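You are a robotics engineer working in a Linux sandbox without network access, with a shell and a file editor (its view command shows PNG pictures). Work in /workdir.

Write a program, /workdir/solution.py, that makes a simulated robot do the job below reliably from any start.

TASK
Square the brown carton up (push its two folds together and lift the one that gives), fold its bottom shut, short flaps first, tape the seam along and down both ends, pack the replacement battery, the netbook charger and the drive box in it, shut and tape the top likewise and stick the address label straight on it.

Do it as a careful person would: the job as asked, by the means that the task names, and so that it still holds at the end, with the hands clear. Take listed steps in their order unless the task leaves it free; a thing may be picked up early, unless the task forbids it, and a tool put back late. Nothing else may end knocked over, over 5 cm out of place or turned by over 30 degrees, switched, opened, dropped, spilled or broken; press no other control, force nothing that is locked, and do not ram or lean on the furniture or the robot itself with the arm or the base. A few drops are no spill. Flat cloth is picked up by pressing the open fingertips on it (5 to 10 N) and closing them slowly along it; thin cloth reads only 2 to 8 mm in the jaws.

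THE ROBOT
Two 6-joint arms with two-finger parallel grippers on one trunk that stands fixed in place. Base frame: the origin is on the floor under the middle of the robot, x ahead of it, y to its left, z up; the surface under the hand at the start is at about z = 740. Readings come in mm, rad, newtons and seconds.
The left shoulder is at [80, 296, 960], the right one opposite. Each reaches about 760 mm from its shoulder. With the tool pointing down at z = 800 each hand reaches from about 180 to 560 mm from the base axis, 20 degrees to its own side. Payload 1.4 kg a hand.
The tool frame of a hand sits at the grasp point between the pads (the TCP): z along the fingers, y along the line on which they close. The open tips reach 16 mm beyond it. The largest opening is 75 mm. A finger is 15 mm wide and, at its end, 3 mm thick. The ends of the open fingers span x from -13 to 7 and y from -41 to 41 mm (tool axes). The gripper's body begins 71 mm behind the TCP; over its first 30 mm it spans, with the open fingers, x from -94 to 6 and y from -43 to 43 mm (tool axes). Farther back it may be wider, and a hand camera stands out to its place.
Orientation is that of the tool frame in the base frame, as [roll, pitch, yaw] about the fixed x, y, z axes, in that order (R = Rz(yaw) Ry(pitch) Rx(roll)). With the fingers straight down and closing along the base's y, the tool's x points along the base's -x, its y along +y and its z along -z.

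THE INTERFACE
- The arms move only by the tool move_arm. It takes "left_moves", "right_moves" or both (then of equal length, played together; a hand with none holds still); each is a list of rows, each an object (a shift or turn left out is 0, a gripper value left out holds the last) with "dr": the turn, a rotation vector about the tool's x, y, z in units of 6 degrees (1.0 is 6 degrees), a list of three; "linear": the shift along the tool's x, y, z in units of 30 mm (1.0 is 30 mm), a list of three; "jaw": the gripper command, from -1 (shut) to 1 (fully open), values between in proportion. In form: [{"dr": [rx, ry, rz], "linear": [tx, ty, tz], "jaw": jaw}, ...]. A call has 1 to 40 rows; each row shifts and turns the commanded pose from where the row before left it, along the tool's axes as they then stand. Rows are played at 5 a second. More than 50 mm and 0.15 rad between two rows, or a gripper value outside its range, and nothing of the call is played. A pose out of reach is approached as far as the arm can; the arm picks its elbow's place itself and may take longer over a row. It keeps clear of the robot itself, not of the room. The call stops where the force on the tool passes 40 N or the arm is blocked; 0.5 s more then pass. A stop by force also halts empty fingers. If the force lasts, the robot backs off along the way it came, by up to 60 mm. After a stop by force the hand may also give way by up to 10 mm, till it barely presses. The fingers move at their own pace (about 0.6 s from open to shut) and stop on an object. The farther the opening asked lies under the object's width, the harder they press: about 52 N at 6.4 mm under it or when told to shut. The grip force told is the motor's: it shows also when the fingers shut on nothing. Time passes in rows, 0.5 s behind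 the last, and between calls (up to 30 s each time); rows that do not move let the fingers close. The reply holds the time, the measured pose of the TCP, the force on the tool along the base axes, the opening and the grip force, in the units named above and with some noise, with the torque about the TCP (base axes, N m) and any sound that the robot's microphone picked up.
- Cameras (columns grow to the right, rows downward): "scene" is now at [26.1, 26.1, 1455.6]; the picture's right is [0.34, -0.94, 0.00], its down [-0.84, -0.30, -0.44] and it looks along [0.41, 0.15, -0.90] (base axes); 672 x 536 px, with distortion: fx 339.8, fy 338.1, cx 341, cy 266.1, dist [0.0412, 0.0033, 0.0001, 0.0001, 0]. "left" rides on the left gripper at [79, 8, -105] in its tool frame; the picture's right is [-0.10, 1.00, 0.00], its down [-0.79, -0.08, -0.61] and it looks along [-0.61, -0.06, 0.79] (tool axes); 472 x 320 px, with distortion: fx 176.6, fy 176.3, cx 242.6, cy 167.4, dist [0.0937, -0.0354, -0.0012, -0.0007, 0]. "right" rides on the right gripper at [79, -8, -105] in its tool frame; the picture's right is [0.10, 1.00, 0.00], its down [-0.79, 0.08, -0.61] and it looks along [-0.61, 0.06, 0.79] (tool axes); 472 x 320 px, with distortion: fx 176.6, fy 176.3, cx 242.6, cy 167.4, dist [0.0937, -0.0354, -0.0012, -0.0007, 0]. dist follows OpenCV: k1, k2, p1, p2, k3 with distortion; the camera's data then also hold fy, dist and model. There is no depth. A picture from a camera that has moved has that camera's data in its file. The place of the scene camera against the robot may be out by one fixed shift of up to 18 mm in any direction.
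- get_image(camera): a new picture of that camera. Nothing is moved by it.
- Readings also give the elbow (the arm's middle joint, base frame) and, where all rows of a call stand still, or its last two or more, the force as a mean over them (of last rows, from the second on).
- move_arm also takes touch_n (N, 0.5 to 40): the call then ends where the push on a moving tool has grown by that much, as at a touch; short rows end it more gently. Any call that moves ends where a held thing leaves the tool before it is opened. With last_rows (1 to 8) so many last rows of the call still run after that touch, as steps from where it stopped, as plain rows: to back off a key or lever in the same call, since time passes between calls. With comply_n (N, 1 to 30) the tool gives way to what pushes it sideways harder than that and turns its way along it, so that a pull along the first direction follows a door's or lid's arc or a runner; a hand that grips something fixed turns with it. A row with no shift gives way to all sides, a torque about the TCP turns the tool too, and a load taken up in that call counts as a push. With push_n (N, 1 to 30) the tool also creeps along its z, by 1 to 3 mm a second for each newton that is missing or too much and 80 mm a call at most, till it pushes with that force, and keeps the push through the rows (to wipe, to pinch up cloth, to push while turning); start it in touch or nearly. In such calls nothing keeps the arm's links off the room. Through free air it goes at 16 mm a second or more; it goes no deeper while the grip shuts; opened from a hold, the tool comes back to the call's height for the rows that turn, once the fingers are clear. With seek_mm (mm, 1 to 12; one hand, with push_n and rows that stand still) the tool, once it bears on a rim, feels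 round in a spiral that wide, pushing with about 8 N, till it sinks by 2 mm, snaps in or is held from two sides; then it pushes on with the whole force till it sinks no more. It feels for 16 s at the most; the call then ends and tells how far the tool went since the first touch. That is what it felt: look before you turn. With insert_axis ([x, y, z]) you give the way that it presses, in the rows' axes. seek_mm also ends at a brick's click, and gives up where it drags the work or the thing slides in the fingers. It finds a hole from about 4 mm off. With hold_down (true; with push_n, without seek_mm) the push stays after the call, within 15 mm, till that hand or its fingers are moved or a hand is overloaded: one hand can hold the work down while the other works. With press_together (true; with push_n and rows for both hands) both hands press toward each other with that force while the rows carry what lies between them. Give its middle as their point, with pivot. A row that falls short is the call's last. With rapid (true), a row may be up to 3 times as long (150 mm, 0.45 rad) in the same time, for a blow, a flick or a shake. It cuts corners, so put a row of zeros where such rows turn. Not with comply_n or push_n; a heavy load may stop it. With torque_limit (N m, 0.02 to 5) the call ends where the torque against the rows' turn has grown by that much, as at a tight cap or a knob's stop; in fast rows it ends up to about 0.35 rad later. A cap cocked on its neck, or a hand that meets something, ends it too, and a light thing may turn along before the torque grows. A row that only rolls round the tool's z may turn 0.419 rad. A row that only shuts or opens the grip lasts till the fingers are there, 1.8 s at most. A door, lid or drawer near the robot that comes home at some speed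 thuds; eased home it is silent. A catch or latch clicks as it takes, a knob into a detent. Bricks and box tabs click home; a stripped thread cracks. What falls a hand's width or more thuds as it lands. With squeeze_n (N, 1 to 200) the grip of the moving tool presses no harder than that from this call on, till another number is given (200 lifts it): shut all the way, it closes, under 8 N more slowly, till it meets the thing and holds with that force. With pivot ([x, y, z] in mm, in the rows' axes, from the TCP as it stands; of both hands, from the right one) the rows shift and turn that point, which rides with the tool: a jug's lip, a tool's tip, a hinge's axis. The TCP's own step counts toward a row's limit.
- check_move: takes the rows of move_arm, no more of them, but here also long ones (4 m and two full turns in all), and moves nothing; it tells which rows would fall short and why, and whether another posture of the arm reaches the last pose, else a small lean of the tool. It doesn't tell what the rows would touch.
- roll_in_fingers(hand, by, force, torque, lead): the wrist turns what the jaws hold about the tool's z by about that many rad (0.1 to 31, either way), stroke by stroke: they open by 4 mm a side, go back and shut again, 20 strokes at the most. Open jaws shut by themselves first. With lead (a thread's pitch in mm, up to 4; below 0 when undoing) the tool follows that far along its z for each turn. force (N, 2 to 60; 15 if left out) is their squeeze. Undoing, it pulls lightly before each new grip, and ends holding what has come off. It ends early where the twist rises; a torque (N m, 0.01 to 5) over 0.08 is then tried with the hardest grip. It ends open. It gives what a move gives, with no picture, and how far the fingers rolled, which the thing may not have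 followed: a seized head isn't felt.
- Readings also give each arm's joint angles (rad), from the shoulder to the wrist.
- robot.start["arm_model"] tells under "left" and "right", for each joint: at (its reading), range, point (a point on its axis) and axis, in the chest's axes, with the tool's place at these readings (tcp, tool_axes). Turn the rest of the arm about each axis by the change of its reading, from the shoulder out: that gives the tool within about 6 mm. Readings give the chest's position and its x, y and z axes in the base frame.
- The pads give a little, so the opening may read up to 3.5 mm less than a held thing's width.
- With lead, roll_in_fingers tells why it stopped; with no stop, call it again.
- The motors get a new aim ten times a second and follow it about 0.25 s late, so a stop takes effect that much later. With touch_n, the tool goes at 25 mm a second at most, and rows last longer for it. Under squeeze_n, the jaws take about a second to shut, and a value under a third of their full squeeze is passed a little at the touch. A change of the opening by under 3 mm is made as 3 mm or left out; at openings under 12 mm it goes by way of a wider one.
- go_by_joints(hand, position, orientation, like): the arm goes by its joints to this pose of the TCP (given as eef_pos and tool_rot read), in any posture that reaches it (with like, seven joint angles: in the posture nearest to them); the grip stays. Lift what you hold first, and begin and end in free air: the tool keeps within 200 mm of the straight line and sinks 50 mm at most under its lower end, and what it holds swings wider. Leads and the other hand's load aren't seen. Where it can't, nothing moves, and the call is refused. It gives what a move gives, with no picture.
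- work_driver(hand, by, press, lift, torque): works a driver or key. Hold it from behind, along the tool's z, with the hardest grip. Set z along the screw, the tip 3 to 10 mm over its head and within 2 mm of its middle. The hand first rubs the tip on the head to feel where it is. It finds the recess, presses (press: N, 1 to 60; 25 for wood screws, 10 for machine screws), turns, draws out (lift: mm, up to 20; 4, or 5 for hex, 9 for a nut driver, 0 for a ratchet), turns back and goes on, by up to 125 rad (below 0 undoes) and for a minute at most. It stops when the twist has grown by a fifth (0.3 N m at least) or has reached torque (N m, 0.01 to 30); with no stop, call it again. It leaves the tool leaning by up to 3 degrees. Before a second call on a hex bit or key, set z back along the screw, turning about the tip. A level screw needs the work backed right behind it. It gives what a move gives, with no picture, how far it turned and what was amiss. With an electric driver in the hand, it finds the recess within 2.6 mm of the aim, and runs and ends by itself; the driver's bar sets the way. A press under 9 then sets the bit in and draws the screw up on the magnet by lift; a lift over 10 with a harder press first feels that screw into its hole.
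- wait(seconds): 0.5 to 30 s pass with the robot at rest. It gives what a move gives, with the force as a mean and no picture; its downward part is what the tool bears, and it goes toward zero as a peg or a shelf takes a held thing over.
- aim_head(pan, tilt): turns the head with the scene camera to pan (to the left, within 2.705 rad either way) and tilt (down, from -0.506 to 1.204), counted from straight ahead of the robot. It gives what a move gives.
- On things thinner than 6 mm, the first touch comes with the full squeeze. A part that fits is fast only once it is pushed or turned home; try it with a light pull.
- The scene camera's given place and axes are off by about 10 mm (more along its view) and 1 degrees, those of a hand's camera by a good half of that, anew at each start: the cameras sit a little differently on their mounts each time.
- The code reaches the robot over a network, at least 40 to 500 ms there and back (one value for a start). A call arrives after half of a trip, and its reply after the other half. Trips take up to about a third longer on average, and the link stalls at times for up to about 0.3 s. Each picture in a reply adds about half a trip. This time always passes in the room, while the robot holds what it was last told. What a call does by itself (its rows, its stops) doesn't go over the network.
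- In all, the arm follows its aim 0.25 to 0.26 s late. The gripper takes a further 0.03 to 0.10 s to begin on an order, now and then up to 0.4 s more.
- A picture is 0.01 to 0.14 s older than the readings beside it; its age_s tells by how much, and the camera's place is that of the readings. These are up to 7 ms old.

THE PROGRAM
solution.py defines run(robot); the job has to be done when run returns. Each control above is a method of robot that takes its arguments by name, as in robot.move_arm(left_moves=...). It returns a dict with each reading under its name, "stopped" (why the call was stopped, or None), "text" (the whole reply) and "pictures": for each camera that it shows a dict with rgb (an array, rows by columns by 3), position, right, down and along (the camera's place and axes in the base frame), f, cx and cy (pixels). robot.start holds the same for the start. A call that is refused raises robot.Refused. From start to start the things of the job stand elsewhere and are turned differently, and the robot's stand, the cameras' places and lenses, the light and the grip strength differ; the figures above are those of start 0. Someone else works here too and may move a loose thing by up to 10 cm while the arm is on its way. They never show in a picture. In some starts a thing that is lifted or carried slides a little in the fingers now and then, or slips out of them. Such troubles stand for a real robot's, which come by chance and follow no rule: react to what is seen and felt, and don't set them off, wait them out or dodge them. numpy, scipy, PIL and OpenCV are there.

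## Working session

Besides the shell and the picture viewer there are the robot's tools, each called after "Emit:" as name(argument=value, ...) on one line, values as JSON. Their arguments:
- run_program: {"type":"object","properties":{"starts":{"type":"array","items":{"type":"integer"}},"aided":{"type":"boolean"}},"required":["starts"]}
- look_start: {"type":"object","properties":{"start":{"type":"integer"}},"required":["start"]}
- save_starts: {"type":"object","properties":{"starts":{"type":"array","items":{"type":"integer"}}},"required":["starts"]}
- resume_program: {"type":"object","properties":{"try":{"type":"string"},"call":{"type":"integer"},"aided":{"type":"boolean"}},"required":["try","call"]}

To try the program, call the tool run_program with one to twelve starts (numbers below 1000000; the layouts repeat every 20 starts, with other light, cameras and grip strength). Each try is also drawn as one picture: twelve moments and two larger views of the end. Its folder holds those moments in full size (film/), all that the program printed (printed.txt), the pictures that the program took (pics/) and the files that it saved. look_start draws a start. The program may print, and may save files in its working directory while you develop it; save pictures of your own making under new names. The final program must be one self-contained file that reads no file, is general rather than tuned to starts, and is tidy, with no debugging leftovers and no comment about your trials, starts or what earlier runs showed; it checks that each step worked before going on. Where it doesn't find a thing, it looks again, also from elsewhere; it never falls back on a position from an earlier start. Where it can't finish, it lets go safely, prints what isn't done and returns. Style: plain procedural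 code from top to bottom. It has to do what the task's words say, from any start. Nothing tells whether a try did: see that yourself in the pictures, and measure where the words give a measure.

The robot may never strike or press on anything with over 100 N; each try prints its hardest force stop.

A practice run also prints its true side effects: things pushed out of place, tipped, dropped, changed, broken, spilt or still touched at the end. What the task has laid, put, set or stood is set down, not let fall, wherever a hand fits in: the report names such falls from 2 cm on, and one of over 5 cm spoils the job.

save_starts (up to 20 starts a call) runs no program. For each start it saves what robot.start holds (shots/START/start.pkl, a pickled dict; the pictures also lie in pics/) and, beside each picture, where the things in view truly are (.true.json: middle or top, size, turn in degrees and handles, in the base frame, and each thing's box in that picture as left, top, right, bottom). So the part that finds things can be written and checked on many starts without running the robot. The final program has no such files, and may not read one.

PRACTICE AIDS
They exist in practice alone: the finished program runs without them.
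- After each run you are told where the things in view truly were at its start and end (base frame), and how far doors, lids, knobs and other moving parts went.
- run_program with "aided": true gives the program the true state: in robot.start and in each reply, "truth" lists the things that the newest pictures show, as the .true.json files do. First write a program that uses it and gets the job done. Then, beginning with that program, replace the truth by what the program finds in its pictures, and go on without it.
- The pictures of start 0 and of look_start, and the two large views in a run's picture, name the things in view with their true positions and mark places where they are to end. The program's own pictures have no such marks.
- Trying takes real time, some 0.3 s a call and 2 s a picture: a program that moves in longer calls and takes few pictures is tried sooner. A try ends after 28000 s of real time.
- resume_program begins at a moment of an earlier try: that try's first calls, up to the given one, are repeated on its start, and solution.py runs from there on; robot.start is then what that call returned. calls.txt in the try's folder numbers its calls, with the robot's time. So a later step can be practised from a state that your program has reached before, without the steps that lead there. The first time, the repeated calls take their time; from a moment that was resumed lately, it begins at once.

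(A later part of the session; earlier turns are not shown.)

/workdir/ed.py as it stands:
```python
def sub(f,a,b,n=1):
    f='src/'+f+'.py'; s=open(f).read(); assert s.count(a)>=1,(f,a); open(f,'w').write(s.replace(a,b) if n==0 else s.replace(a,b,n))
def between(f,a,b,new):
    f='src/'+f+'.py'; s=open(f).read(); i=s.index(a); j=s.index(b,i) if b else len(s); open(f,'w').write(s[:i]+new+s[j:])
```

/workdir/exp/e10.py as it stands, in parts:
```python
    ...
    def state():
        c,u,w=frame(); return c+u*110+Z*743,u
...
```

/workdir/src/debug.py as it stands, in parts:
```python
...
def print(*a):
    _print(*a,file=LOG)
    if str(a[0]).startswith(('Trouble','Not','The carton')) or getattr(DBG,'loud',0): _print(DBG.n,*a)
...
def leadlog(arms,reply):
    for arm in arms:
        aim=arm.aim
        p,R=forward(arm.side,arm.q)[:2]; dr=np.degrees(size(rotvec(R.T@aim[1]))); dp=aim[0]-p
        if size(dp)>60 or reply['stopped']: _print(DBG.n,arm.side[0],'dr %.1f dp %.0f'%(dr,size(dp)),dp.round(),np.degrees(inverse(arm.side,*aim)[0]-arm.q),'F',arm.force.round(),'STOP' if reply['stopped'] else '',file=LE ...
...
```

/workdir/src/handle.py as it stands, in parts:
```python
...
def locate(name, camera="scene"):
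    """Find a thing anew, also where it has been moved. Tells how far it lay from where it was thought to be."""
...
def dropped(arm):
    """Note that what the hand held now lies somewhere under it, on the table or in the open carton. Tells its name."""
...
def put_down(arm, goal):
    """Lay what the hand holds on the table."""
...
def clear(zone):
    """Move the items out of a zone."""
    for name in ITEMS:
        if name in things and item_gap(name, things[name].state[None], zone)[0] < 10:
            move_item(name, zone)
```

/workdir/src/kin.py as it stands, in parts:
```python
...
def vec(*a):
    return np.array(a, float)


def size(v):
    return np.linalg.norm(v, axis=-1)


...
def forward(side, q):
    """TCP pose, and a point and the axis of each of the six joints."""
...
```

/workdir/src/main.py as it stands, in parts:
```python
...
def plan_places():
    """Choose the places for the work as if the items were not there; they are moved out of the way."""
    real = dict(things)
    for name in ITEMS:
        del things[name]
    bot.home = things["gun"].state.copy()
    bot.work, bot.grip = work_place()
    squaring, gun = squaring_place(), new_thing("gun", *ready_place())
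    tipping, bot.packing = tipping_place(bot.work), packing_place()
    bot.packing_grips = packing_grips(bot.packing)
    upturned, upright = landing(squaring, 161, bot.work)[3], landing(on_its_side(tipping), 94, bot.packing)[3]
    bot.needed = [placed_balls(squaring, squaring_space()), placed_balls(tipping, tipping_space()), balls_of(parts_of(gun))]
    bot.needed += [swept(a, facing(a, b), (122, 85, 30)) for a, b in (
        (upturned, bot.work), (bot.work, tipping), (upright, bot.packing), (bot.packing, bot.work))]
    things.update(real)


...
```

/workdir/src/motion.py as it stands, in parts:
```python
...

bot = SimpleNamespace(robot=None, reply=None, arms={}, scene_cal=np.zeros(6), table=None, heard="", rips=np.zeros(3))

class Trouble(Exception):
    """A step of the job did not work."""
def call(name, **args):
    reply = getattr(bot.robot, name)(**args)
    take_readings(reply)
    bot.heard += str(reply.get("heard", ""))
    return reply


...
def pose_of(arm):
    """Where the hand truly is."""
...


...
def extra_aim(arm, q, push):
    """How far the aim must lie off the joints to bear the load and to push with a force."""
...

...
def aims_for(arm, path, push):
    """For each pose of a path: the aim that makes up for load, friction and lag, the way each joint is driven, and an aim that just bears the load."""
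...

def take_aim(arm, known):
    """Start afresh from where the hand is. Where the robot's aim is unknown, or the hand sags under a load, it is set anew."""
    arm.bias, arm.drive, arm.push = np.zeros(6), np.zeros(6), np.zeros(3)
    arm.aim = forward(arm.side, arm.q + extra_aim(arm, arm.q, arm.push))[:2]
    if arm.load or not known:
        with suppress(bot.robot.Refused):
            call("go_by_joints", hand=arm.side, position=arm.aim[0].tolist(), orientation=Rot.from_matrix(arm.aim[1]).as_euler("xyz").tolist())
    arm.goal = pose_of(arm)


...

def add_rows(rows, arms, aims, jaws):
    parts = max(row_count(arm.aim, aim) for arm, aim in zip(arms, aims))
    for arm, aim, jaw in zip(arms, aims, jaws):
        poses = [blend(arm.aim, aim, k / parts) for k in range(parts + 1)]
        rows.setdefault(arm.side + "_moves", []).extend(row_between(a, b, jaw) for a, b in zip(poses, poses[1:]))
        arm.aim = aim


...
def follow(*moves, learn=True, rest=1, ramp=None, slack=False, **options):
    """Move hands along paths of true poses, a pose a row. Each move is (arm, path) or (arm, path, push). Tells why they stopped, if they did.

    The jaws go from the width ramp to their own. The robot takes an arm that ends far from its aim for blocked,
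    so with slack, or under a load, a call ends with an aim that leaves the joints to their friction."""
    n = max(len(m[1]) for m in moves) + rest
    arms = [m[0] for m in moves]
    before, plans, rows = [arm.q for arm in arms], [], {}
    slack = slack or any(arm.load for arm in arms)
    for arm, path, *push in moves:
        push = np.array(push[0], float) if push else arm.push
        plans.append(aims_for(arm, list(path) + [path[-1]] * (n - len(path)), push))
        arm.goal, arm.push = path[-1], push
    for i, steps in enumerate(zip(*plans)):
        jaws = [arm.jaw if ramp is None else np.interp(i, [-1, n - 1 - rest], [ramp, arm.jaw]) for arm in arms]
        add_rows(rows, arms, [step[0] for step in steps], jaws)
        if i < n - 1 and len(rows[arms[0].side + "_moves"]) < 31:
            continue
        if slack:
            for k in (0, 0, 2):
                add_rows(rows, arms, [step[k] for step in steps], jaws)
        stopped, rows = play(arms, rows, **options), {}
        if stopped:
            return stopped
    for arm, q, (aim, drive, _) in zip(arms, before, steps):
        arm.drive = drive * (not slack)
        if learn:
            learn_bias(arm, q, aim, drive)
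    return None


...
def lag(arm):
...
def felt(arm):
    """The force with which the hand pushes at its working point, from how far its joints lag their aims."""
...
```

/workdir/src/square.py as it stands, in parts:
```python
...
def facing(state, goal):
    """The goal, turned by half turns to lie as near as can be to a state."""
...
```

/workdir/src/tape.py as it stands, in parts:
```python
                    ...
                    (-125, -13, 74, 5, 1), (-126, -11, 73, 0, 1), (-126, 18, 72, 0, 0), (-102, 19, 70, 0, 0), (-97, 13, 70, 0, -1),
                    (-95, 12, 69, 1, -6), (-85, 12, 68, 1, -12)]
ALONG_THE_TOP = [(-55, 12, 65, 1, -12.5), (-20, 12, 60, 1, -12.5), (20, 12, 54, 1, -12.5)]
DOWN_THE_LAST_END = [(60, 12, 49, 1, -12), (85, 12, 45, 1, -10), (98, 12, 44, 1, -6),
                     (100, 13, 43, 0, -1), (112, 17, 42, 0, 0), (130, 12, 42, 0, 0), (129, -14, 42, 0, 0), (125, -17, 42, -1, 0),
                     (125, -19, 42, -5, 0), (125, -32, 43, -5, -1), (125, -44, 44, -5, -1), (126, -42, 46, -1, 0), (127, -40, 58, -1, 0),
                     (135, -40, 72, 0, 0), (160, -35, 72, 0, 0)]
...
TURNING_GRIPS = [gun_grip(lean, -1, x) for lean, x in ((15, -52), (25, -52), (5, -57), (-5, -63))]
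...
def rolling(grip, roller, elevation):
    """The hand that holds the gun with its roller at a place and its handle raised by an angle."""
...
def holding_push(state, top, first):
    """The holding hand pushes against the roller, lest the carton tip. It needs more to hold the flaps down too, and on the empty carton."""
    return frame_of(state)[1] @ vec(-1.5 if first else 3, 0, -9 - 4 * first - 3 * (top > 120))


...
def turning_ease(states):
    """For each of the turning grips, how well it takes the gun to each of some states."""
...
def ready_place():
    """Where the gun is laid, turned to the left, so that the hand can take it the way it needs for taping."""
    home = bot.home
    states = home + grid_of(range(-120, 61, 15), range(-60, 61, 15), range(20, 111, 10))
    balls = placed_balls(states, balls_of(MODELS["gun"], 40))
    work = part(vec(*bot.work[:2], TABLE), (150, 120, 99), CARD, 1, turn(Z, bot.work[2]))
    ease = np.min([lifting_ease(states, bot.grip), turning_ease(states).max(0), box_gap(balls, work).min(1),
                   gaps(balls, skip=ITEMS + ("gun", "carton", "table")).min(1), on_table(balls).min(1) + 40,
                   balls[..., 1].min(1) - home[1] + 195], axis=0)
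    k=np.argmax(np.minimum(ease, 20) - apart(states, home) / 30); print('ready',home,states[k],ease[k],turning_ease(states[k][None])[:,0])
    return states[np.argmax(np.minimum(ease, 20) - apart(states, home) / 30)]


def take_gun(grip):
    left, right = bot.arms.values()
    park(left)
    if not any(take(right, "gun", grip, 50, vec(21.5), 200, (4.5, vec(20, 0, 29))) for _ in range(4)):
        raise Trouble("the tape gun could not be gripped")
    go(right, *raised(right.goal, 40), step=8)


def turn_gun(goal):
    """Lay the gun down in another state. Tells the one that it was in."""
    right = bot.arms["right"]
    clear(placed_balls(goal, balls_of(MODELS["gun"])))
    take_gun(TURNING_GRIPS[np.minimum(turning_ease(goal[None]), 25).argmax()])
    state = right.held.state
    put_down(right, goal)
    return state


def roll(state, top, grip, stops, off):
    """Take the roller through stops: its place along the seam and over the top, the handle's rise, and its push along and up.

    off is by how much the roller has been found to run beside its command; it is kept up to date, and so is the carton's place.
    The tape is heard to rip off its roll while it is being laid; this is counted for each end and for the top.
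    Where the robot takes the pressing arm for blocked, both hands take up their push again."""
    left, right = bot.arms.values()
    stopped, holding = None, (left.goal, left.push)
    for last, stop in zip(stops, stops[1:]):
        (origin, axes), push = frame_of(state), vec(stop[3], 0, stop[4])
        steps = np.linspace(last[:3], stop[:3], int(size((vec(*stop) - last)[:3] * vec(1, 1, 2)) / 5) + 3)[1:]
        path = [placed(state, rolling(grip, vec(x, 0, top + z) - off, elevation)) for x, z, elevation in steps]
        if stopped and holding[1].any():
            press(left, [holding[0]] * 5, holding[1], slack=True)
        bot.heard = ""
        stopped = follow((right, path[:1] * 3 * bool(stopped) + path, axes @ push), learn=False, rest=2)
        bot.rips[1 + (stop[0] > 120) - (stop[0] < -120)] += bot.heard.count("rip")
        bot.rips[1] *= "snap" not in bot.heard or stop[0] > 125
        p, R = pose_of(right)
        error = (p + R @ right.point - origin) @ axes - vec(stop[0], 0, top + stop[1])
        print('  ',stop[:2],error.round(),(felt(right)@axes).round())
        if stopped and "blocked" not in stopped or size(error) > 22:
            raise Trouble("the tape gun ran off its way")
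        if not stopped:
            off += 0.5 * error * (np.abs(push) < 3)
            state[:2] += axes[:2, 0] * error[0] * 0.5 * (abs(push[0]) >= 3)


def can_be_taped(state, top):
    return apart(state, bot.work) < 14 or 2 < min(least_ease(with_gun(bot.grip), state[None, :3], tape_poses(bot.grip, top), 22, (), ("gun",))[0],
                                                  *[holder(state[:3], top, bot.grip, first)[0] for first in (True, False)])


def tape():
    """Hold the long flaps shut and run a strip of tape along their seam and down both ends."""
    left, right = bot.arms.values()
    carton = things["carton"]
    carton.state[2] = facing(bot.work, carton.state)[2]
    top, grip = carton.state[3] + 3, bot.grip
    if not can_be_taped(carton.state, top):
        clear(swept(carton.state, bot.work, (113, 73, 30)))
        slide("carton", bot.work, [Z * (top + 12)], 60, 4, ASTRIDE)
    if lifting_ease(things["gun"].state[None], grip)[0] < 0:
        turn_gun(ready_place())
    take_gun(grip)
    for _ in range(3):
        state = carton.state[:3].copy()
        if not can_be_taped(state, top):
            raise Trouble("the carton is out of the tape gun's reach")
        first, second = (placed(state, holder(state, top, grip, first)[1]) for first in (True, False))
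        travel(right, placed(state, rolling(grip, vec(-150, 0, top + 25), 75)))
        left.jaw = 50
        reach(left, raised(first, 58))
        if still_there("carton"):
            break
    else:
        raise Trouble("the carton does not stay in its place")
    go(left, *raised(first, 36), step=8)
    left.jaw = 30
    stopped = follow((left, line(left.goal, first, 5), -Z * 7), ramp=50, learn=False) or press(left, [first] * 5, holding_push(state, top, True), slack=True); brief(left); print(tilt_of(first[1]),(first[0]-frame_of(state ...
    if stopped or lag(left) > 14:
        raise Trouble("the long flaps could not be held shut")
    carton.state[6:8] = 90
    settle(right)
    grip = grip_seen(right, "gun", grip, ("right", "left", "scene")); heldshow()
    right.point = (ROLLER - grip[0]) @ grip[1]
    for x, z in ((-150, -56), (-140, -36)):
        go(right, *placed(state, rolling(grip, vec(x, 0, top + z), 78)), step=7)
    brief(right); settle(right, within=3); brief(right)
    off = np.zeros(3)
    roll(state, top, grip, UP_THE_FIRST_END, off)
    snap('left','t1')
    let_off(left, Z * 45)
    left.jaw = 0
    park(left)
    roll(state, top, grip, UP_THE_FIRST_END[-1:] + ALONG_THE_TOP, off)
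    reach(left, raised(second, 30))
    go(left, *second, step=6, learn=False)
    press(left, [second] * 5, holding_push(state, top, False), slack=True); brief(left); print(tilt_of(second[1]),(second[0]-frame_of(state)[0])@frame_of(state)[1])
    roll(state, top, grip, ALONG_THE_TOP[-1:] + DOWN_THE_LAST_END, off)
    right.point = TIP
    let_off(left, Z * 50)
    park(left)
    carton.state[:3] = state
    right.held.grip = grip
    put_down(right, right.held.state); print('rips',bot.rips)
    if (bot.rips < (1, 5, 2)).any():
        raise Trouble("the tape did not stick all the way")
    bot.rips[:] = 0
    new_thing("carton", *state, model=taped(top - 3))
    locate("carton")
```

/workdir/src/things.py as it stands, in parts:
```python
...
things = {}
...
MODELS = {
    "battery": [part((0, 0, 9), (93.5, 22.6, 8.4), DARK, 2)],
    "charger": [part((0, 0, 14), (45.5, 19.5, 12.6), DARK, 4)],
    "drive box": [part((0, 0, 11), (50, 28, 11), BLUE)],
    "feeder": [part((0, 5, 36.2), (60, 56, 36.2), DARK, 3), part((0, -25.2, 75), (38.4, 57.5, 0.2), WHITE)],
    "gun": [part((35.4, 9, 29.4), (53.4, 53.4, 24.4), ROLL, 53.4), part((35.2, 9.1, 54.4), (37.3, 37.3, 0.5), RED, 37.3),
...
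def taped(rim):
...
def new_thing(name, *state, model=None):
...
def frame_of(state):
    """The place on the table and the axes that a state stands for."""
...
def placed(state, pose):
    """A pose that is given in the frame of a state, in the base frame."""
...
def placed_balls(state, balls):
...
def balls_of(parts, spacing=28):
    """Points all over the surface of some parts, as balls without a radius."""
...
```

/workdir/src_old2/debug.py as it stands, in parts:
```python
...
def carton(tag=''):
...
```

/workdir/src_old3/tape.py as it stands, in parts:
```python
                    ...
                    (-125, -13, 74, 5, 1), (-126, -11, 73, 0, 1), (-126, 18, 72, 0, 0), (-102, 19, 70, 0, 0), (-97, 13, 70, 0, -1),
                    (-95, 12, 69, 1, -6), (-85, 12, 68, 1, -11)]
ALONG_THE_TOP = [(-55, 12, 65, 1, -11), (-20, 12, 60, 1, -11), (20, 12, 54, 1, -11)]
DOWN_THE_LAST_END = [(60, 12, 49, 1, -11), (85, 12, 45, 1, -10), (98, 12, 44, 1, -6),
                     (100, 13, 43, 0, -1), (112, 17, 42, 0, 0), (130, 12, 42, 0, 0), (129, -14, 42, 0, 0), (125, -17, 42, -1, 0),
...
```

```bash
cd /workdir && cat > tmp/e.py <<'E'
from ed import *
between('motion','def take_aim','def add_rows','''def tell_aim(arm):
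    """Give the robot a hand's aim anew. Tells whether it has kept it."""
    try:
        return not call("go_by_joints", hand=arm.side, position=arm.aim[0].tolist(), like=bot.reply[arm.side + "_joint angles"],
                        orientation=Rot.from_matrix(arm.aim[1]).as_euler("xyz").tolist())["stopped"]
    except bot.robot.Refused:
        return False


def take_aim(arm, known):
    """Start afresh from where the hand is. Where the robot's aim is unknown, or the hand sags under a load, it is set anew."""
    arm.bias, arm.drive, arm.push = np.zeros(6), np.zeros(6), np.zeros(3)
    arm.aim = forward(arm.side, arm.q + extra_aim(arm, arm.q, arm.push))[:2]
    if arm.load or not known:
        tell_aim(arm)
    arm.goal = pose_of(arm)


def play(arms, rows, **options):
    """Play rows. Tells why they stopped or fell short, if they did; the hands then start afresh from where they are.

    The robot also takes a soft arm for blocked that has reached its goal under a load, and drops all aims; they are given again."""
    reply = call("move_arm", **rows, **options); leadlog(arms,reply)
    stopped = reply["stopped"] or next((reply[key] for key in reply if "out of reach" in key), None)
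    ended_blocked = stopped and "blocked" in stopped and "row %d " % len(rows[arms[0].side + "_moves"]) in stopped
    if ended_blocked and all(tell_aim(arm) for arm in bot.arms.values()) and all(lag(arm) < 25 for arm in arms):
        stopped = None; print('   benign',[(pose_of(a)[0]-a.goal[0]).round() for a in arms])
    for arm in () if not stopped else bot.arms.values() if reply["stopped"] else arms:
        take_aim(arm, reply["stopped"] and not ended_blocked)
    for arm in bot.arms.values():
        if arm.held and arm.width < arm.held.width - 9:
            raise Trouble("the %s slipped out of the hand" % dropped(arm))
    return stopped


''')
between('motion','    n = max(len(m[1])','    for arm, q, (aim, drive, _)','''    n = max(len(m[1]) for m in moves) + rest
    arms, paths = [m[0] for m in moves], [list(m[1]) + [m[1][-1]] * (n - len(m[1])) for m in moves]
    before, plans, rows = [arm.q for arm in arms], [], {}
    slack = slack or any(arm.load for arm in arms)
    for (arm, _, *push), path in zip(moves, paths):
        push = np.array(push[0], float) if push else arm.push
        plans.append(aims_for(arm, path, push))
        arm.push = push
    for i, steps in enumerate(zip(*plans)):
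        jaws = [arm.jaw if ramp is None else np.interp(i, [-1, n - 1 - rest], [ramp, arm.jaw]) for arm in arms]
        add_rows(rows, arms, [step[0] for step in steps], jaws)
        if i < n - 1 and len(rows[arms[0].side + "_moves"]) < 31:
            continue
        if slack:
            for k in (0, 0, 2):
                add_rows(rows, arms, [step[k] for step in steps], jaws)
        for arm, path in zip(arms, paths):
            arm.goal = path[i]
        stopped, rows = play(arms, rows, **options), {}
        if stopped:
            return stopped
''')
sub('tape','(-85, 12, 68, 1, -12)]','(-85, 12, 68, 1, -11)]')
sub('tape','-12.5','-11',0)
sub('tape','(60, 12, 49, 1, -12)','(60, 12, 49, 1, -11)')
sub('tape','(125, -19, 42, -5, 0), (125, -32, 43, -5, -1), (125, -44, 44, -5, -1)','(125, -19, 42, -6.5, 0), (125, -32, 43, -6.5, -1), (125, -44, 44, -6.5, -1)')
sub('tape','-1.5 if first else 3,','-1.5 if first else 4,')
between('tape','def roll(','def can_be_taped','''def roll(state, top, grip, stops, off, rips):
    """Take the roller through stops: its place along the seam and over the top, the handle's rise, and its push along and up.

    off is by how much the roller has been found to run beside its command; it is kept up to date, and so is the carton's place.
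    The tape is heard to rip off its roll while it is being laid; rips counts this for the first end, the top and the last end."""
    right = bot.arms["right"]
    for last, stop in zip(stops, stops[1:]):
        (origin, axes), push = frame_of(state), vec(stop[3], 0, stop[4])
        steps = np.linspace(last[:3], stop[:3], int(size((vec(*stop) - last)[:3] * vec(1, 1, 2)) / 5) + 3)[1:]
        path = [placed(state, rolling(grip, vec(x, 0, top + z) - off, elevation)) for x, z, elevation in steps]
        bot.heard = ""
        stopped = follow((right, path, axes @ push), learn=False, rest=2)
        rips[1 + (stop[0] > 120) - (stop[0] < -120)] += bot.heard.count("rip")
        rips[1] *= "snap" not in bot.heard or stop[0] > 125
        p, R = pose_of(right)
        error = (p + R @ right.point - origin) @ axes - vec(stop[0], 0, top + stop[1])
        print('  ',stop[:2],error.round(),(felt(right)@axes).round())
        if stopped or size(error) > 22:
            raise Trouble("the tape gun ran off its way")
        off += 0.5 * error * (np.abs(push) < 3)
        state[:2] += axes[:2, 0] * error[0] * 0.5 * (abs(push[0]) >= 3)


''')
sub('tape','''    carton = things["carton"]
    carton.state[2] = facing(bot.work, carton.state)[2]
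    top,''','''    carton = things["carton"]
    if carton.model is not standing:
        return
    carton.state[2] = facing(bot.work, carton.state)[2]
    top,''')
sub('tape','if stopped or lag(left) > 14:','if stopped or lag(left) > 24 or abs(pose_of(left)[0][2] - first[0][2]) > 12:')
sub('tape','    off = np.zeros(3)\n','    off, rips = np.zeros((2, 3))\n')
sub('tape',', off)\n',', off, rips)\n',0)
between('tape','    carton.state[:3] = state\n',None,'''    carton.state[:3], right.held.grip = state, grip
    bot.rips = np.maximum(bot.rips, rips); print('rips',rips)
    if (bot.rips < (1, 5, 2)).any():
        raise Trouble("the tape did not stick all the way")
    bot.rips = np.zeros(3)
    new_thing("carton", *state, model=taped(top - 3))
    put_down(right, right.held.state)
    locate("carton")
''')
sub('tape','    home = bot.home\n','    home = things["gun"].state if bot.home is None else bot.home\n')
sub('tape','''        raise Trouble("the tape gun could not be gripped")
''','''        raise Trouble("the tape gun could not be gripped")
    if bot.home is None:
        bot.home = right.held.state
''')
between('tape','def turn_gun','def roll(','''def turn_gun(goal):
    """Lay the gun down in another state."""
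    clear(placed_balls(goal, balls_of(MODELS["gun"])))
    take_gun(TURNING_GRIPS[np.minimum(turning_ease(goal[None]), 25).argmax()])
    put_down(bot.arms["right"], goal)


''')
sub('main','    bot.home = things["gun"].state.copy()\n    bot.work','    bot.work')
sub('main','''    bot.home = things["gun"].state.copy()
    bot.home = turn_gun(ready_place())''','''    turn_gun(ready_place())''')
sub('motion','table=None, heard=""','table=None, home=None, heard=""')
E
PYTHONPATH=. python tmp/e.py && grep -n "bot.home\|turn_gun" src/*.py | cut -c1-170; cat src/room.py; cat exp/k4.py exp/k2.py
```

```text
src/main.py:63:    turn_gun(ready_place())
src/main.py:67:    turn_gun(bot.home)
src/tape.py:98:    home = things["gun"].state if bot.home is None else bot.home
src/tape.py:114:    if bot.home is None:
src/tape.py:115:        bot.home = right.held.state
src/tape.py:119:def turn_gun(goal):
src/tape.py:166:        turn_gun(ready_place())

# ---------------------------------------------------------------- keeping clear of things

HAND = np.array([(-12, 22, -86, 26), (-12, -22, -86, 26), (-72, 22, -86, 26), (-72, -22, -86, 26), (-44, 0, -125, 36),
                 (20, 0, -128, 10), (48, 0, -124, 10), (90, 0, -112, 21)], float)     # balls: tool x, y, z, radius
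FINGER = np.array([(0, 2, 10, 6), (-4, 3, -3, 8), (-10, 5, -20, 12), (-16, 8, -38, 16), (-10, 14, -58, 17),
                   (-40, 10, -60, 15)], float)
CHEST = part((0, 0, 800), (163, 435, 63), UNSEEN)
SHOULDERS = np.array([(52, 300, 957, 71), (52, -300, 957, 71)], float)
NECK = part((0, 0, 1200), (45, 45, 300), UNSEEN, 30)
PARKED = vec(-0.95, 0.0, 1.25, 1.2, np.pi / 2, 0)
NOBODY = np.array([[0, 0, -999, 1.0]])


def hand_balls(jaw, holds=()):
    """Balls that cover the fingers (the first twelve), what they hold and the hand, in the tool's axes."""
    finger = FINGER + vec(0, jaw / 2, 0, 0)
    return np.vstack([finger, finger * vec(1, -1, 1, 1), np.reshape(holds, (-1, 4)), HAND])


def balls_at(pose, balls):
    return with_radii(pose[0][..., None, :] + balls[:, :3] @ back(pose[1]), balls[:, 3])


def body(arm, q, jaw=None, holds=None):
    """The balls of the hand, and then those of the arm."""
    p, R, pts, axes = forward(arm.side, q + arm.cal[:6])
    hand = hand_balls(arm.jaw if jaw is None else jaw, arm.holds if holds is None else holds)
    shoulder, elbow, wrist, knuckle = (pts[..., i, :] for i in (1, 2, 3, 4))
    along = (245 * (wrist - elbow) + 60 * np.cross(axes[..., 2, :], wrist - elbow)) / (245 ** 2 + 60 ** 2)
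    links = [knuckle, knuckle + axes[..., 4, :] * (50 if arm.side == "left" else -50), elbow]
    links += [wrist - along * d for d in range(0, 251, 50)] + [elbow + (shoulder - elbow) * u for u in (0.25, 0.5)]
    middles = np.concatenate([p[..., None, :] + hand[:, :3] @ back(R), np.stack(links, -2)], -2) + arm.cal[6:9]
    return with_radii(middles, np.r_[hand[:, 3], 40, 36, 55, [42] * 6, 45, 45])


def corner_gap(a, b):
    return np.where((a > 0) & (b > 0), np.sqrt(a * a + b * b), np.maximum(a, b))


def box_gap(balls, box):
    """Each ball's distance from a part."""
    x, y, z = np.moveaxis(np.abs((balls[..., :3] - box[0]) @ box[1]) - box[2], -1, 0)
    return corner_gap(corner_gap(x + box[4], y + box[4]) - box[4], z) - balls[..., 3]


def ball_gap(a, b):
    """Each of the balls a's distance from the nearest of the balls b."""
    square = (a[..., :3] ** 2).sum(-1)[..., None] + (b[..., :3] ** 2).sum(-1)[..., None, :] - 2 * a[..., :3] @ back(b[..., :3])
    return (np.sqrt(np.maximum(square, 0)) - b[..., None, :, 3]).min(-1) - a[..., 3]


def thing_gap(balls, thing, state=None):
    return np.min([box_gap(balls, piece) for piece in parts_of(thing, state)], axis=0)


def imagined(arm, **changes):
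    return SimpleNamespace(**{**vars(arm), **changes})


def other(arm):
    return bot.arms["right" if arm.side == "left" else "left"]


def gaps(balls, partner=NOBODY, skip=()):
    """Each ball's distance from the table, the things on it, the trunk and the other arm."""
    gap = np.minimum(np.minimum(box_gap(balls, CHEST), box_gap(balls, NECK)), ball_gap(balls, partner) - 25)
    if "table" not in skip:
        gap = np.minimum(gap, balls[..., 2] - balls[..., 3] - TABLE)
    for thing in things.values():
        if thing.name not in skip:
            gap = np.minimum(gap, thing_gap(balls, thing))
    return gap


def trunk_gap(arm, q, jaw=None):
    """How far the arm is from where the robot, which goes by its readings, would take it for touching the trunk."""
    jaw = arm.jaw if jaw is None else jaw
    balls = body(imagined(arm, cal=np.zeros(15)), q, jaw, [(-79, y, -60, 19) for y in (10 + jaw / 2, -10 - jaw / 2)])
    return np.minimum(box_gap(balls, CHEST).min(-1), ball_gap(balls[..., :24, :], SHOULDERS).min(-1))


def ease_of(arm, pose, touching=(), partner=None, jaw=None, without=()):
    """How comfortable poses are: the least of their clearance in mm and their joints' room.

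    The fingers and what they hold may be at the things named in touching; those named in without don't count."""
    q, margin = joints_for(arm, *pose)
    ease = np.array(np.degrees(margin) * 1.5 - 50 * (margin < 0))
    partner = body(other(arm), other(arm).q) if partner is None else partner
    near, clearance = 12 + len(arm.holds), []
    for batch in np.array_split(q[margin >= 0], 1 + np.sum(margin >= 0) // 400):
        balls = body(arm, batch, jaw)
        clearance.append(np.min([gaps(balls[:, :near], partner, touching + without).min(-1), gaps(balls[:, near:], partner, without).min(-1),
                                 trunk_gap(arm, batch, jaw) - 5], axis=0))
    ease[margin >= 0] = np.minimum(ease[margin >= 0], np.concatenate(clearance))
    return ease[()]


def pressing_ease(arm, pose, push):
    """How well the hand can push with a force: the robot refuses an aim that is near its chest or far from the hand."""
    q = joints_for(arm, *pose)[0]
    aim = q + extra_aim(arm, q, push)
    return np.minimum(trunk_gap(arm, aim, 30), 45 + 4 * size(push) - size(forward(arm.side, aim)[0] - forward(arm.side, q)[0]))


def joint_steps(vias, step):
    """Joint angles along straight legs from via to via, about step rad apart."""
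    legs = []
    for a, b in zip(vias, vias[1:]):
        length = np.abs((b - a) * vec(1.5, 1.5, 1.2, 1, 1, 0.7)).max()
        legs.append(a + (b - a) * eased(int(np.ceil(length / step)) + 1)[:, None])
    return np.vstack(legs)


def wrist_reach(q):
    """How far the wrist lies ahead of the shoulder's upright axis; the arm can't follow a pose across it."""
    return forward("left", q * vec(0, 1, 1, 1, 1, 1))[2][..., 4, 0] - 60


def route(arm, goal, want=30.0):
    """Joint angles along a way to the goal angles that keeps clear, or None."""
    start = joints_for(arm, *arm.goal)[0]
    partner = body(other(arm), other(arm).q)

    def clearance(q):
        return np.concatenate([gaps(body(arm, q), partner), trunk_gap(arm, q)[..., None]], -1)

    def lifted(q):
        p, R = forward(arm.side, q)[:2]
        return inverse(arm.side, p + chance.uniform((-20, -30, 20), (60, 30, 140)), R)[0]

    ends = [(q, clearance(q)) for q in (start, goal)]
    chance, up = np.random.default_rng(0), vec(0, -0.3, -0.1, 0.1, 0, 0)
    lowest = np.maximum(JOINT_LO + 0.1, vec(-9, -9, 0.45, -9, -9, -9))
    least, best = np.inf, None
    for trial in range(600):
        if trial == 0:
            vias = []
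        elif trial < 8:
            vias = [(start + goal) / 2 + up * trial / 2] if trial % 2 else [start + up * trial / 3, goal + up * trial / 3]
        elif trial % 6 == 3:
            vias = [lifted(start), lifted(goal)]
            vias.insert(1, (vias[0] + vias[1]) / 2 + up * chance.uniform(0, 2))
        elif trial % 3 == 2 and len(best) > 2:
            vias = [q + chance.normal(0, 0.12, 6) for q in best[1:-1]]
        else:
            vias = [start + (goal - start) * u + up * chance.uniform(0, 2) + chance.normal(0, min(0.15 + trial / 400, 0.7), 6)
                    for u in ((0.5,), (0.15, 0.85))[trial % 2]]
        vias = [start] + [np.clip(q, lowest, JOINT_HI - 0.1) for q in vias] + [goal]
        qs = joint_steps(vias, 0.09)
        allowed = np.minimum(*[gap - 3 + 25 * np.abs(qs - q).max(1)[:, None] for q, gap in ends])
        lack = max((np.minimum(allowed, want) - clearance(qs)).max(), 100 - wrist_reach(qs).min())
        if lack < least:
            least, best = lack, vias
        if least <= trial / 25 and least < want - 8:
            return joint_steps(best, 0.085)
    return None


def travel(arm, pose):
    """Take a hand through free air to a pose. If it ends far from its aim, the robot's aim is no longer the one assumed."""
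    goal, margin = joints_for(arm, *pose)
    for trial in range(3):
        qs = route(arm, np.clip(goal, JOINT_LO + 0.02, JOINT_HI - 0.02)) if margin > -0.07 else None
        if qs is None:
            raise Trouble("the %s arm finds no free way" % arm.side)
        stopped = follow((arm, list(zip(*true_pose(arm.side, qs + flex(arm, qs), arm.cal))), np.zeros(3)))
        if not stopped and (np.abs(arm.bias).max() < 0.05 or trial):
            return
        if bot.reply["stopped"]:
            break
        if not stopped:
            take_aim(arm, False)
    raise Trouble("the %s arm was stopped on its way: %s" % (arm.side, stopped))


def park(*arms):
    for arm in arms:
        if np.abs(arm.q - PARKED).max() > 0.15:
            travel(arm, true_pose(arm.side, PARKED, arm.cal))
def run(robot): auto(robot,1)
def run(robot): auto(robot,2)
```

```bash
cd /workdir && cat src/square.py | head -120; cat t76.py
```

```text
# ---------------------------------------------------------------- squaring the carton up and standing it on end
# In the frame of the flat or lying carton, x runs from its left fold to its right one and the flaps to be shut next
# point along -y.

CAMERA_NEAR = tool_axes(-Z, -Y)
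FOLD_JAW = 50.0
OUTER_TIP = vec(0, -FOLD_JAW / 2, 16)       # the finger that bears on the right fold


def at_left_fold(x, z):
    return tip_pose(vec(x - 113, 0, z), turn(Y, -30) @ CAMERA_NEAR)


def at_right_fold(angle, x=0.0, z=0.0):
    """The right hand at the rising fold, when the end walls stand at an angle."""
    fold = vec(110 + x, 0, z) + 140 * turn(-Y, angle)[:, 0] + np.interp(angle, [0, 90], [0, 3]) * X - np.interp(angle, [20, 90], [0, 4]) * Z
    return tip_pose(fold, turn(Y, np.interp(angle, [20, 90], [18, 3])) @ CAMERA_NEAR, OUTER_TIP)


def pinching(camera_side, hinge, angle):
    """The hand that holds a long flap whose hinge is at a place, with the fingers at an angle down from +y."""
    return backed((hinge, turn(X, -angle) @ tool_axes(Y, X * camera_side)), 35)


def fork_poses(camera_side, rim):
    """The hand before the lying carton's upper flap, with its jaws round it, closing as the carton tilts, and high up."""
    R = pinching(camera_side, Z, 50)[1]

    def at_edge(jaw):
        """The flap's edge rests on the lower pad, and the carton tilts about its far end as the jaws bend the flap."""
        bend = 50 - np.degrees(np.arctan(max(jaw - 3, 0) / 41))
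        hinge = Y * (rim - HALF[2]) + turn(X, -0.9 * max(bend - 15, 0)) @ vec(0, -rim, 144.5)
        return hinge + turn(X, -max(bend, 0)) @ vec(0, -FLAP, -1.5) + turn(X, -50) @ vec(0, 25, jaw / 2), R

    around = raised(at_edge(51), 3)
    return [backed((around[0] - turn(X, -50) @ Z * 13, R), 50), around] + [at_edge(jaw) for jaw in np.linspace(32, 0, 10)] + [
        pinching(camera_side, vec(0, 40, np.hypot(rim, 146) + 52), 56)]


def landing_poses(camera_side, rim):
    """The hand that sets the hanging carton on an edge, lets it come upright about this edge and leaves, in its frame then."""
    arc = [pinching(camera_side, vec(0, -73, 0) + turn(X, 90 - angle) @ vec(0, 144.5, rim), 77) for angle in np.linspace(65, 90, 9)]
    arc = [(p + vec(0, 1.2, 0.5) * k, R) for k, (p, R) in enumerate(arc)]
    return [raised(arc[0], 56)] + arc + [(arc[-1][0] + Z * 42, turn(X, 12) @ arc[-1][1])]


def least_ease(arm, states, poses, jaw, touching=("table",), without=()):
    """The least ease of poses in the carton's frame, for each of its states. The carton and the items don't count."""
    return ease_of(arm, placed(states[:, None], stacked(poses)), touching, NOBODY, jaw, ITEMS + ("carton",) + without).min(1)


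def room_for(states, balls):
    """How clear balls in the carton's frame are of what can't be moved, and how many items they meet, for each state."""
    balls = placed_balls(states, balls)
    return (gaps(balls, skip=ITEMS + ("carton", "table")).min(1),
            sum((thing_gap(balls, things[name]).min(1) < 19 for name in ITEMS if name in things), np.zeros(len(states))))


def squaring_space():
    sides = [part((-135, 0, 30), (25, 25, 30), CARD), part((272, 0, 30), (22, 25, 30), CARD), part((0, 160, 130), (113, 45, 15), CARD)]
    return balls_of(MODELS["carton"][:2] + sides + sum((lying([161, 0, 0, 0, 0, skew]) for skew in (60, 30, 0, -45)), []), 40)


def squaring_ease(states):
    """How well the flat carton can be squared up and taken by its flap in each of some states, and how many items are in the way."""
    left, right = bot.arms.values()
    clear, in_way = room_for(states, squaring_space())
    return np.min([clear + 3, least_ease(left, states, [at_left_fold(-8, 2)], 0),
                   least_ease(right, states, [at_right_fold(angle, 6, 8) for angle in (0, 45, 90, 138)], FOLD_JAW),
                   6 + np.maximum(least_ease(right, states, fork_poses(1, 161)[1::3], 58), least_ease(left, states, fork_poses(-1, 161)[1::3], 58))],
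                  axis=0), in_way


def squaring_place():
    """A place near the flat carton's where it can be squared up. It is not drawn far over the table's edge."""
    now = things["carton"].state
    states = now + np.vstack([np.zeros(3), grid_of(range(-120, 121, 15), range(-100, 101, 20), range(-24, 25, 12))])
    ease, in_way = squaring_ease(states)
    ease = np.minimum(ease, 55 + on_table(placed_balls(states, balls_of(MODELS["carton"][:2], 300))).min(1) * (states[:, 0] < now[0]))
    score = np.minimum(ease, 18) - 2 * in_way - apart(states, now) / 25 - 3 * (apart(states, now) > 0)
    return states[score.argmax()]


def shove(goal):
    """Slide and turn the flat carton with the shut fingers of both hands pressed on it. The hands themselves don't turn."""
    carton, rankings = things["carton"], []
    for arm, xs in zip(bot.arms.values(), ((-70, -30, 10), (130, 170, 210))):
        p, R = on_spots(grid_of(xs, (-28, 28), (9,)), tools((0, 15, 30), 45, 45))
        poses = placed(np.array([carton.state, goal]), (p[:, None], R[:, None]))[0], np.stack([frame_of(carton.state)[1] @ R] * 2, 1)
        ease = np.min([ease_of(arm, raised(poses, z), ("carton", "table"), NOBODY, 0) for z in (0, 50)], axis=(0, 2))
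        score = ease.clip(None, 22) - tilt_of(R) / 6 - np.abs(p[:, 0] - xs[1]) / 40
        best = np.argsort(-score)[:40]
        rankings.append(([(p[k], R[k]) for k in best], score[best], body(arm, joints_for(arm, *picked(poses, best))[0], 0)))
    score, poses = best_pair(*rankings)
    print('shove',carton.state,goal,round(score),[(p.round(),tilt_of(R).round()) for p,R in poses])
    if score < -4:
        raise Trouble("the flat carton is out of reach")
    for arm, pose in zip(bot.arms.values(), poses):
        arm.jaw = 0
        reach(arm, raised(placed(carton.state, pose), 50))
    if locate("carton", "right") < 25:
        rub([(arm, [(placed(state, pose)[0], arm.goal[1]) for state in states_between(carton.state, goal)])
             for arm, pose in zip(bot.arms.values(), poses)], 5)
        carton.state[:] = goal; cshow('shoved',DBG.aid)
        locate("carton", "right")


def open_carton(force):
    """Push the folds together and lift the right one, then press the walls over. Tells whether the carton opened."""
    left, right = bot.arms.values()
    carton = things["carton"]
    left.jaw, right.jaw, right.point = 0, FOLD_JAW, OUTER_TIP
    for _ in range(3):
        reach(left, placed(carton.state, at_left_fold(-8, 45)))
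        reach(right, placed(carton.state, at_right_fold(0, 8, 45)))
        if locate("carton", "right") < 20:
            break
    state = carton.state.copy()
    along = frame_of(state)[1][:, 0]
import sys,pickle,glob,numpy as np,time,resource
exec(open('dry.py').read().split("DBG.dry=1")[0])
globals().update({k:v for k,v in G.items() if k not in('print','__name__')})
G['print']=print
for n in 'work_place squaring_place ready_place tipping_place packing_place packing_grips landing swept'.split():
    def wrap(f,n=n):
        def g(*a,**k):
            t=time.time(); r=f(*a,**k); print('   ',n,'%.1f s'%(time.time()-t),'maxrss %d MB'%(resource.getrusage(0).ru_maxrss/1024)); return r
        return g
    G[n]=wrap(G[n])
restore(None,sys.argv[1]+'/ck_survey'); t=time.time(); G['plan_places'](); print(time.time()-t)
```

```bash
cd /workdir && cat src/pack.py
```

```text
# ---------------------------------------------------------------- packing
# All three items lie on the carton's floor, where the short flaps can be folded down over them.

SLOTS = {"battery": vec(0, 32), "charger": vec(58, -13), "drive box": vec(-50, -18)}
FLOOR = 7.5


def laying(name, slot):
    """Ways to lay an item in a slot of the carton, leaning away from the wall: the grips, the item's poses, the hand's clearance and their costs."""
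    half = MODELS[name][0][2]
    grips = item_grips(name, range(-30, 31, 6), range(-21, 22, 7) if name == "battery" else range(-27, 28, 9))
    k, about_turn, lean = grid_of(range(len(grips[0])), (0, 180), (15,) if name == "battery" else range(0, 26, 5)).astype(int).T
    grips = picked(grips, k)
    laid = np.r_[slot, FLOOR] + Z * half[1] * np.sin(np.radians(lean))[:, None], turn(X, lean * np.sign(slot[1])) @ turn(Z, about_turn)
    balls = balls_at(within(laid, grips), hand_balls(2 * half[1] + 8)[SHANK])
    gap = ((vec(110, 70) - np.abs(balls[..., :2])).min(-1) - balls[..., 3] + 7 * (SHANK < 12)).min(1)
    cost = np.abs(grips[0][:, 0] + 8 * grips[1][:, 0, 2]) / 20 + lean / 20
    keep = gap > 4
    return picked(grips, keep), picked(laid, keep), gap[keep], cost[keep]


def entering(arm, state, name, laid, grip):
    """The hand high over the carton, where it leans to its shoulder to reach, then inside it over the slot, then at the slot."""
    outward = unit((state[..., :3] - vec(80, 296 if arm.side == "left" else -296, 0)) * vec(1, 1, 0))
    origin, axes = placed(state, (laid[0] * vec(0.5, 0.5, 0), laid[1]))
    axes = turn(np.cross(outward, Z), 18.0) @ axes
    over = origin + Z * (182 + np.abs(axes[..., 2, :]) @ (MODELS[name][0][2] * vec(1, 1, 0)))[..., None], axes
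    inside = laid[0] * vec(1, 0.7, 1) + Z * 60, laid[1]
    return [within(pose, grip) for pose in (over, placed(state, inside), placed(state, laid))]


def packing_score(arm, states, name, way):
    """How well each way does for each state of the carton. The wrist too must pass between the flaps."""
    grips, laid, gap, cost = way
    poses = entering(arm, states[:, None], name, laid, grips)
    ease = np.min([ease_of(arm, pose, (), NOBODY, 60, ITEMS + ("carton",)) for pose in poses], axis=0)
    wrist = body(arm, joints_for(arm, *poses[-1])[0], holds=())[..., 20:24, :]
    origin, axes = frame_of(states[:, None])
    wrist[..., :3] = (wrist[..., :3] - origin[..., None, :]) @ axes
    inside = (vec(110, 70) - np.abs(wrist[..., :2])).min(-1)
    wrist_gap = (corner_gap(inside, wrist[..., 2] - 164) - wrist[..., 3]).min(-1) + 6
    return np.minimum(np.minimum(ease + 4, 14), np.minimum(gap, wrist_gap)) - cost


def packing_plan(states):
    """For each state of the carton, how well the left hand can pack it, and how the slots are then mirrored."""
    mirrors = grid_of((1, -1), (1, -1))
    scores = np.array([np.min([packing_score(bot.arms["left"], states, name, laying(name, slot * mirror)).max(1) for name, slot in SLOTS.items()], axis=0)
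                       for mirror in mirrors])
    return scores.max(0), mirrors[scores.argmax(0)]


def packing_place():
    """Where the upright carton can be packed and its short flaps folded."""
    states = grid_of(range(320, 401, 20), range(0, 121, 20), np.arange(30, 83, 7.5))
    footprint = balls_of([part(Z * 40, (113, 73, 40), CARD)])
    clear, in_way = room_for(states, footprint)
    ease = np.min([3 * packing_plan(states + shift)[0] for shift in (vec(0, 5, -3), vec(5, -5, 3))] + [
        folding_ease(states, 94), clear - 15, on_table(placed_balls(states, footprint)).min(1)], axis=0)
    return states[np.argmax(np.minimum(ease, 15) - 3 * in_way - apart(states, facing(states, bot.work)) / 40)]


def packing_grips(state):
    """For each item, the grips by which the left hand can best pack it."""
    mirror, grips = packing_plan(state[None])[1][0], {}
    for name, slot in SLOTS.items():
        way = laying(name, slot * mirror)
        grips[name] = picked(way[0], np.argsort(-packing_score(bot.arms["left"], state[None], name, way)[0])[:10])
    return grips


def snug(arm, pose, way):
    """Push the battery that the hand has just laid against the wall, with shut fingers that swing about the wrist."""
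    wrist = pose[0] + pose[1] @ vec(-44, 0, -167)
    start, end = [(wrist + swing @ (pose[0] - wrist) + Z * 3, swing @ pose[1]) for swing in turn(np.cross(Z, way), vec(15, 2.5))]
    set_jaw(arm, 0)
    go(arm, *raised(start, 30), step=6)
    settle(arm); brief(arm,'s0')
    go(arm, *start, step=6, learn=False); brief(arm,'s1')
    press(arm, line(start, end, 4) + [end] * 2, way * 2); brief(arm,'s2')
    press(arm, line(end, raised(start, 25), 6), np.zeros(3))


def pack_item(name, slot):
    """Put an item in its slot. Tells whether it is there."""
    carton, way = things["carton"], laying(name, slot)
    scores = {side: packing_score(arm, carton.state[None, :3], name, way)[0] for side, arm in bot.arms.items()}
    reachable = {side: scores[side] + np.minimum(grip_ease(arm, name, things[name].state[None], way[0])[0] - 6, 0) * 2 for side, arm in bot.arms.items()}
    arm = bot.arms[max(SIDES, key=lambda side: reachable[side].max())]
    print('pack',name,slot,arm.side,[v.max().round() for v in (*scores.values(),*reachable.values())])
    enough = min(scores["left"].max() - 1.5, 6)
    if reachable[arm.side].max() < enough:
        move_item(name, swept(carton.state, carton.state, (130, 100, 30)), picked(way[0], scores["left"] > enough), items_after(name))
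        return False
    grip, laid = (picked(poses, reachable[arm.side].argmax()) for poses in way[:2])
    park(other(arm))
    if not take_item(arm, name, grip):
        return False
    go(arm, *raised(arm.goal, 45), step=10)
    locate("carton")
    reach(arm, entering(arm, carton.state[:3], name, laid, grip)[0])
    grip = grip_seen(arm, name, grip, (arm.side,))
    above, inside, end = entering(arm, carton.state[:3], name, laid, grip)
    go(arm, *above, step=8)
    go(arm, *inside, step=9)
    settle(arm)
    axes = frame_of(carton.state)[1]
    for _ in range(3):
        go(arm, *raised(end, 26), step=6)
        settle(arm)
        go(arm, *raised(end, 2), step=6, learn=False)
        brief(arm); nearest(arm)
        if lag(arm) < 9:
            break
        end = end[0] + 4 * axes[:, :2] @ np.sign(slot), end[1]
    set_down(arm, end, 2 * MODELS[name][0][2][1] + 11)
    go(arm, *backed(end, 34), step=5, learn=False)
    settle(arm, within=4)
    if name == "battery":
        snug(arm, end, axes[:, 1] * np.sign(slot[1]))
    go(arm, *inside, step=8)
    go(arm, *above, step=12)
    laidshow(arm,name)
    return True


def pack():
    carton = things["carton"]
    if packing_plan(carton.state[None, :3])[0][0] < 4:
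        drag(packing_place())
    mirror = packing_plan(carton.state[None, :3])[1][0]
    for name, slot in SLOTS.items():
        if name in things and not any(pack_item(name, slot * mirror) for _ in range(5)):
            raise Trouble("the %s could not be packed" % name)
```

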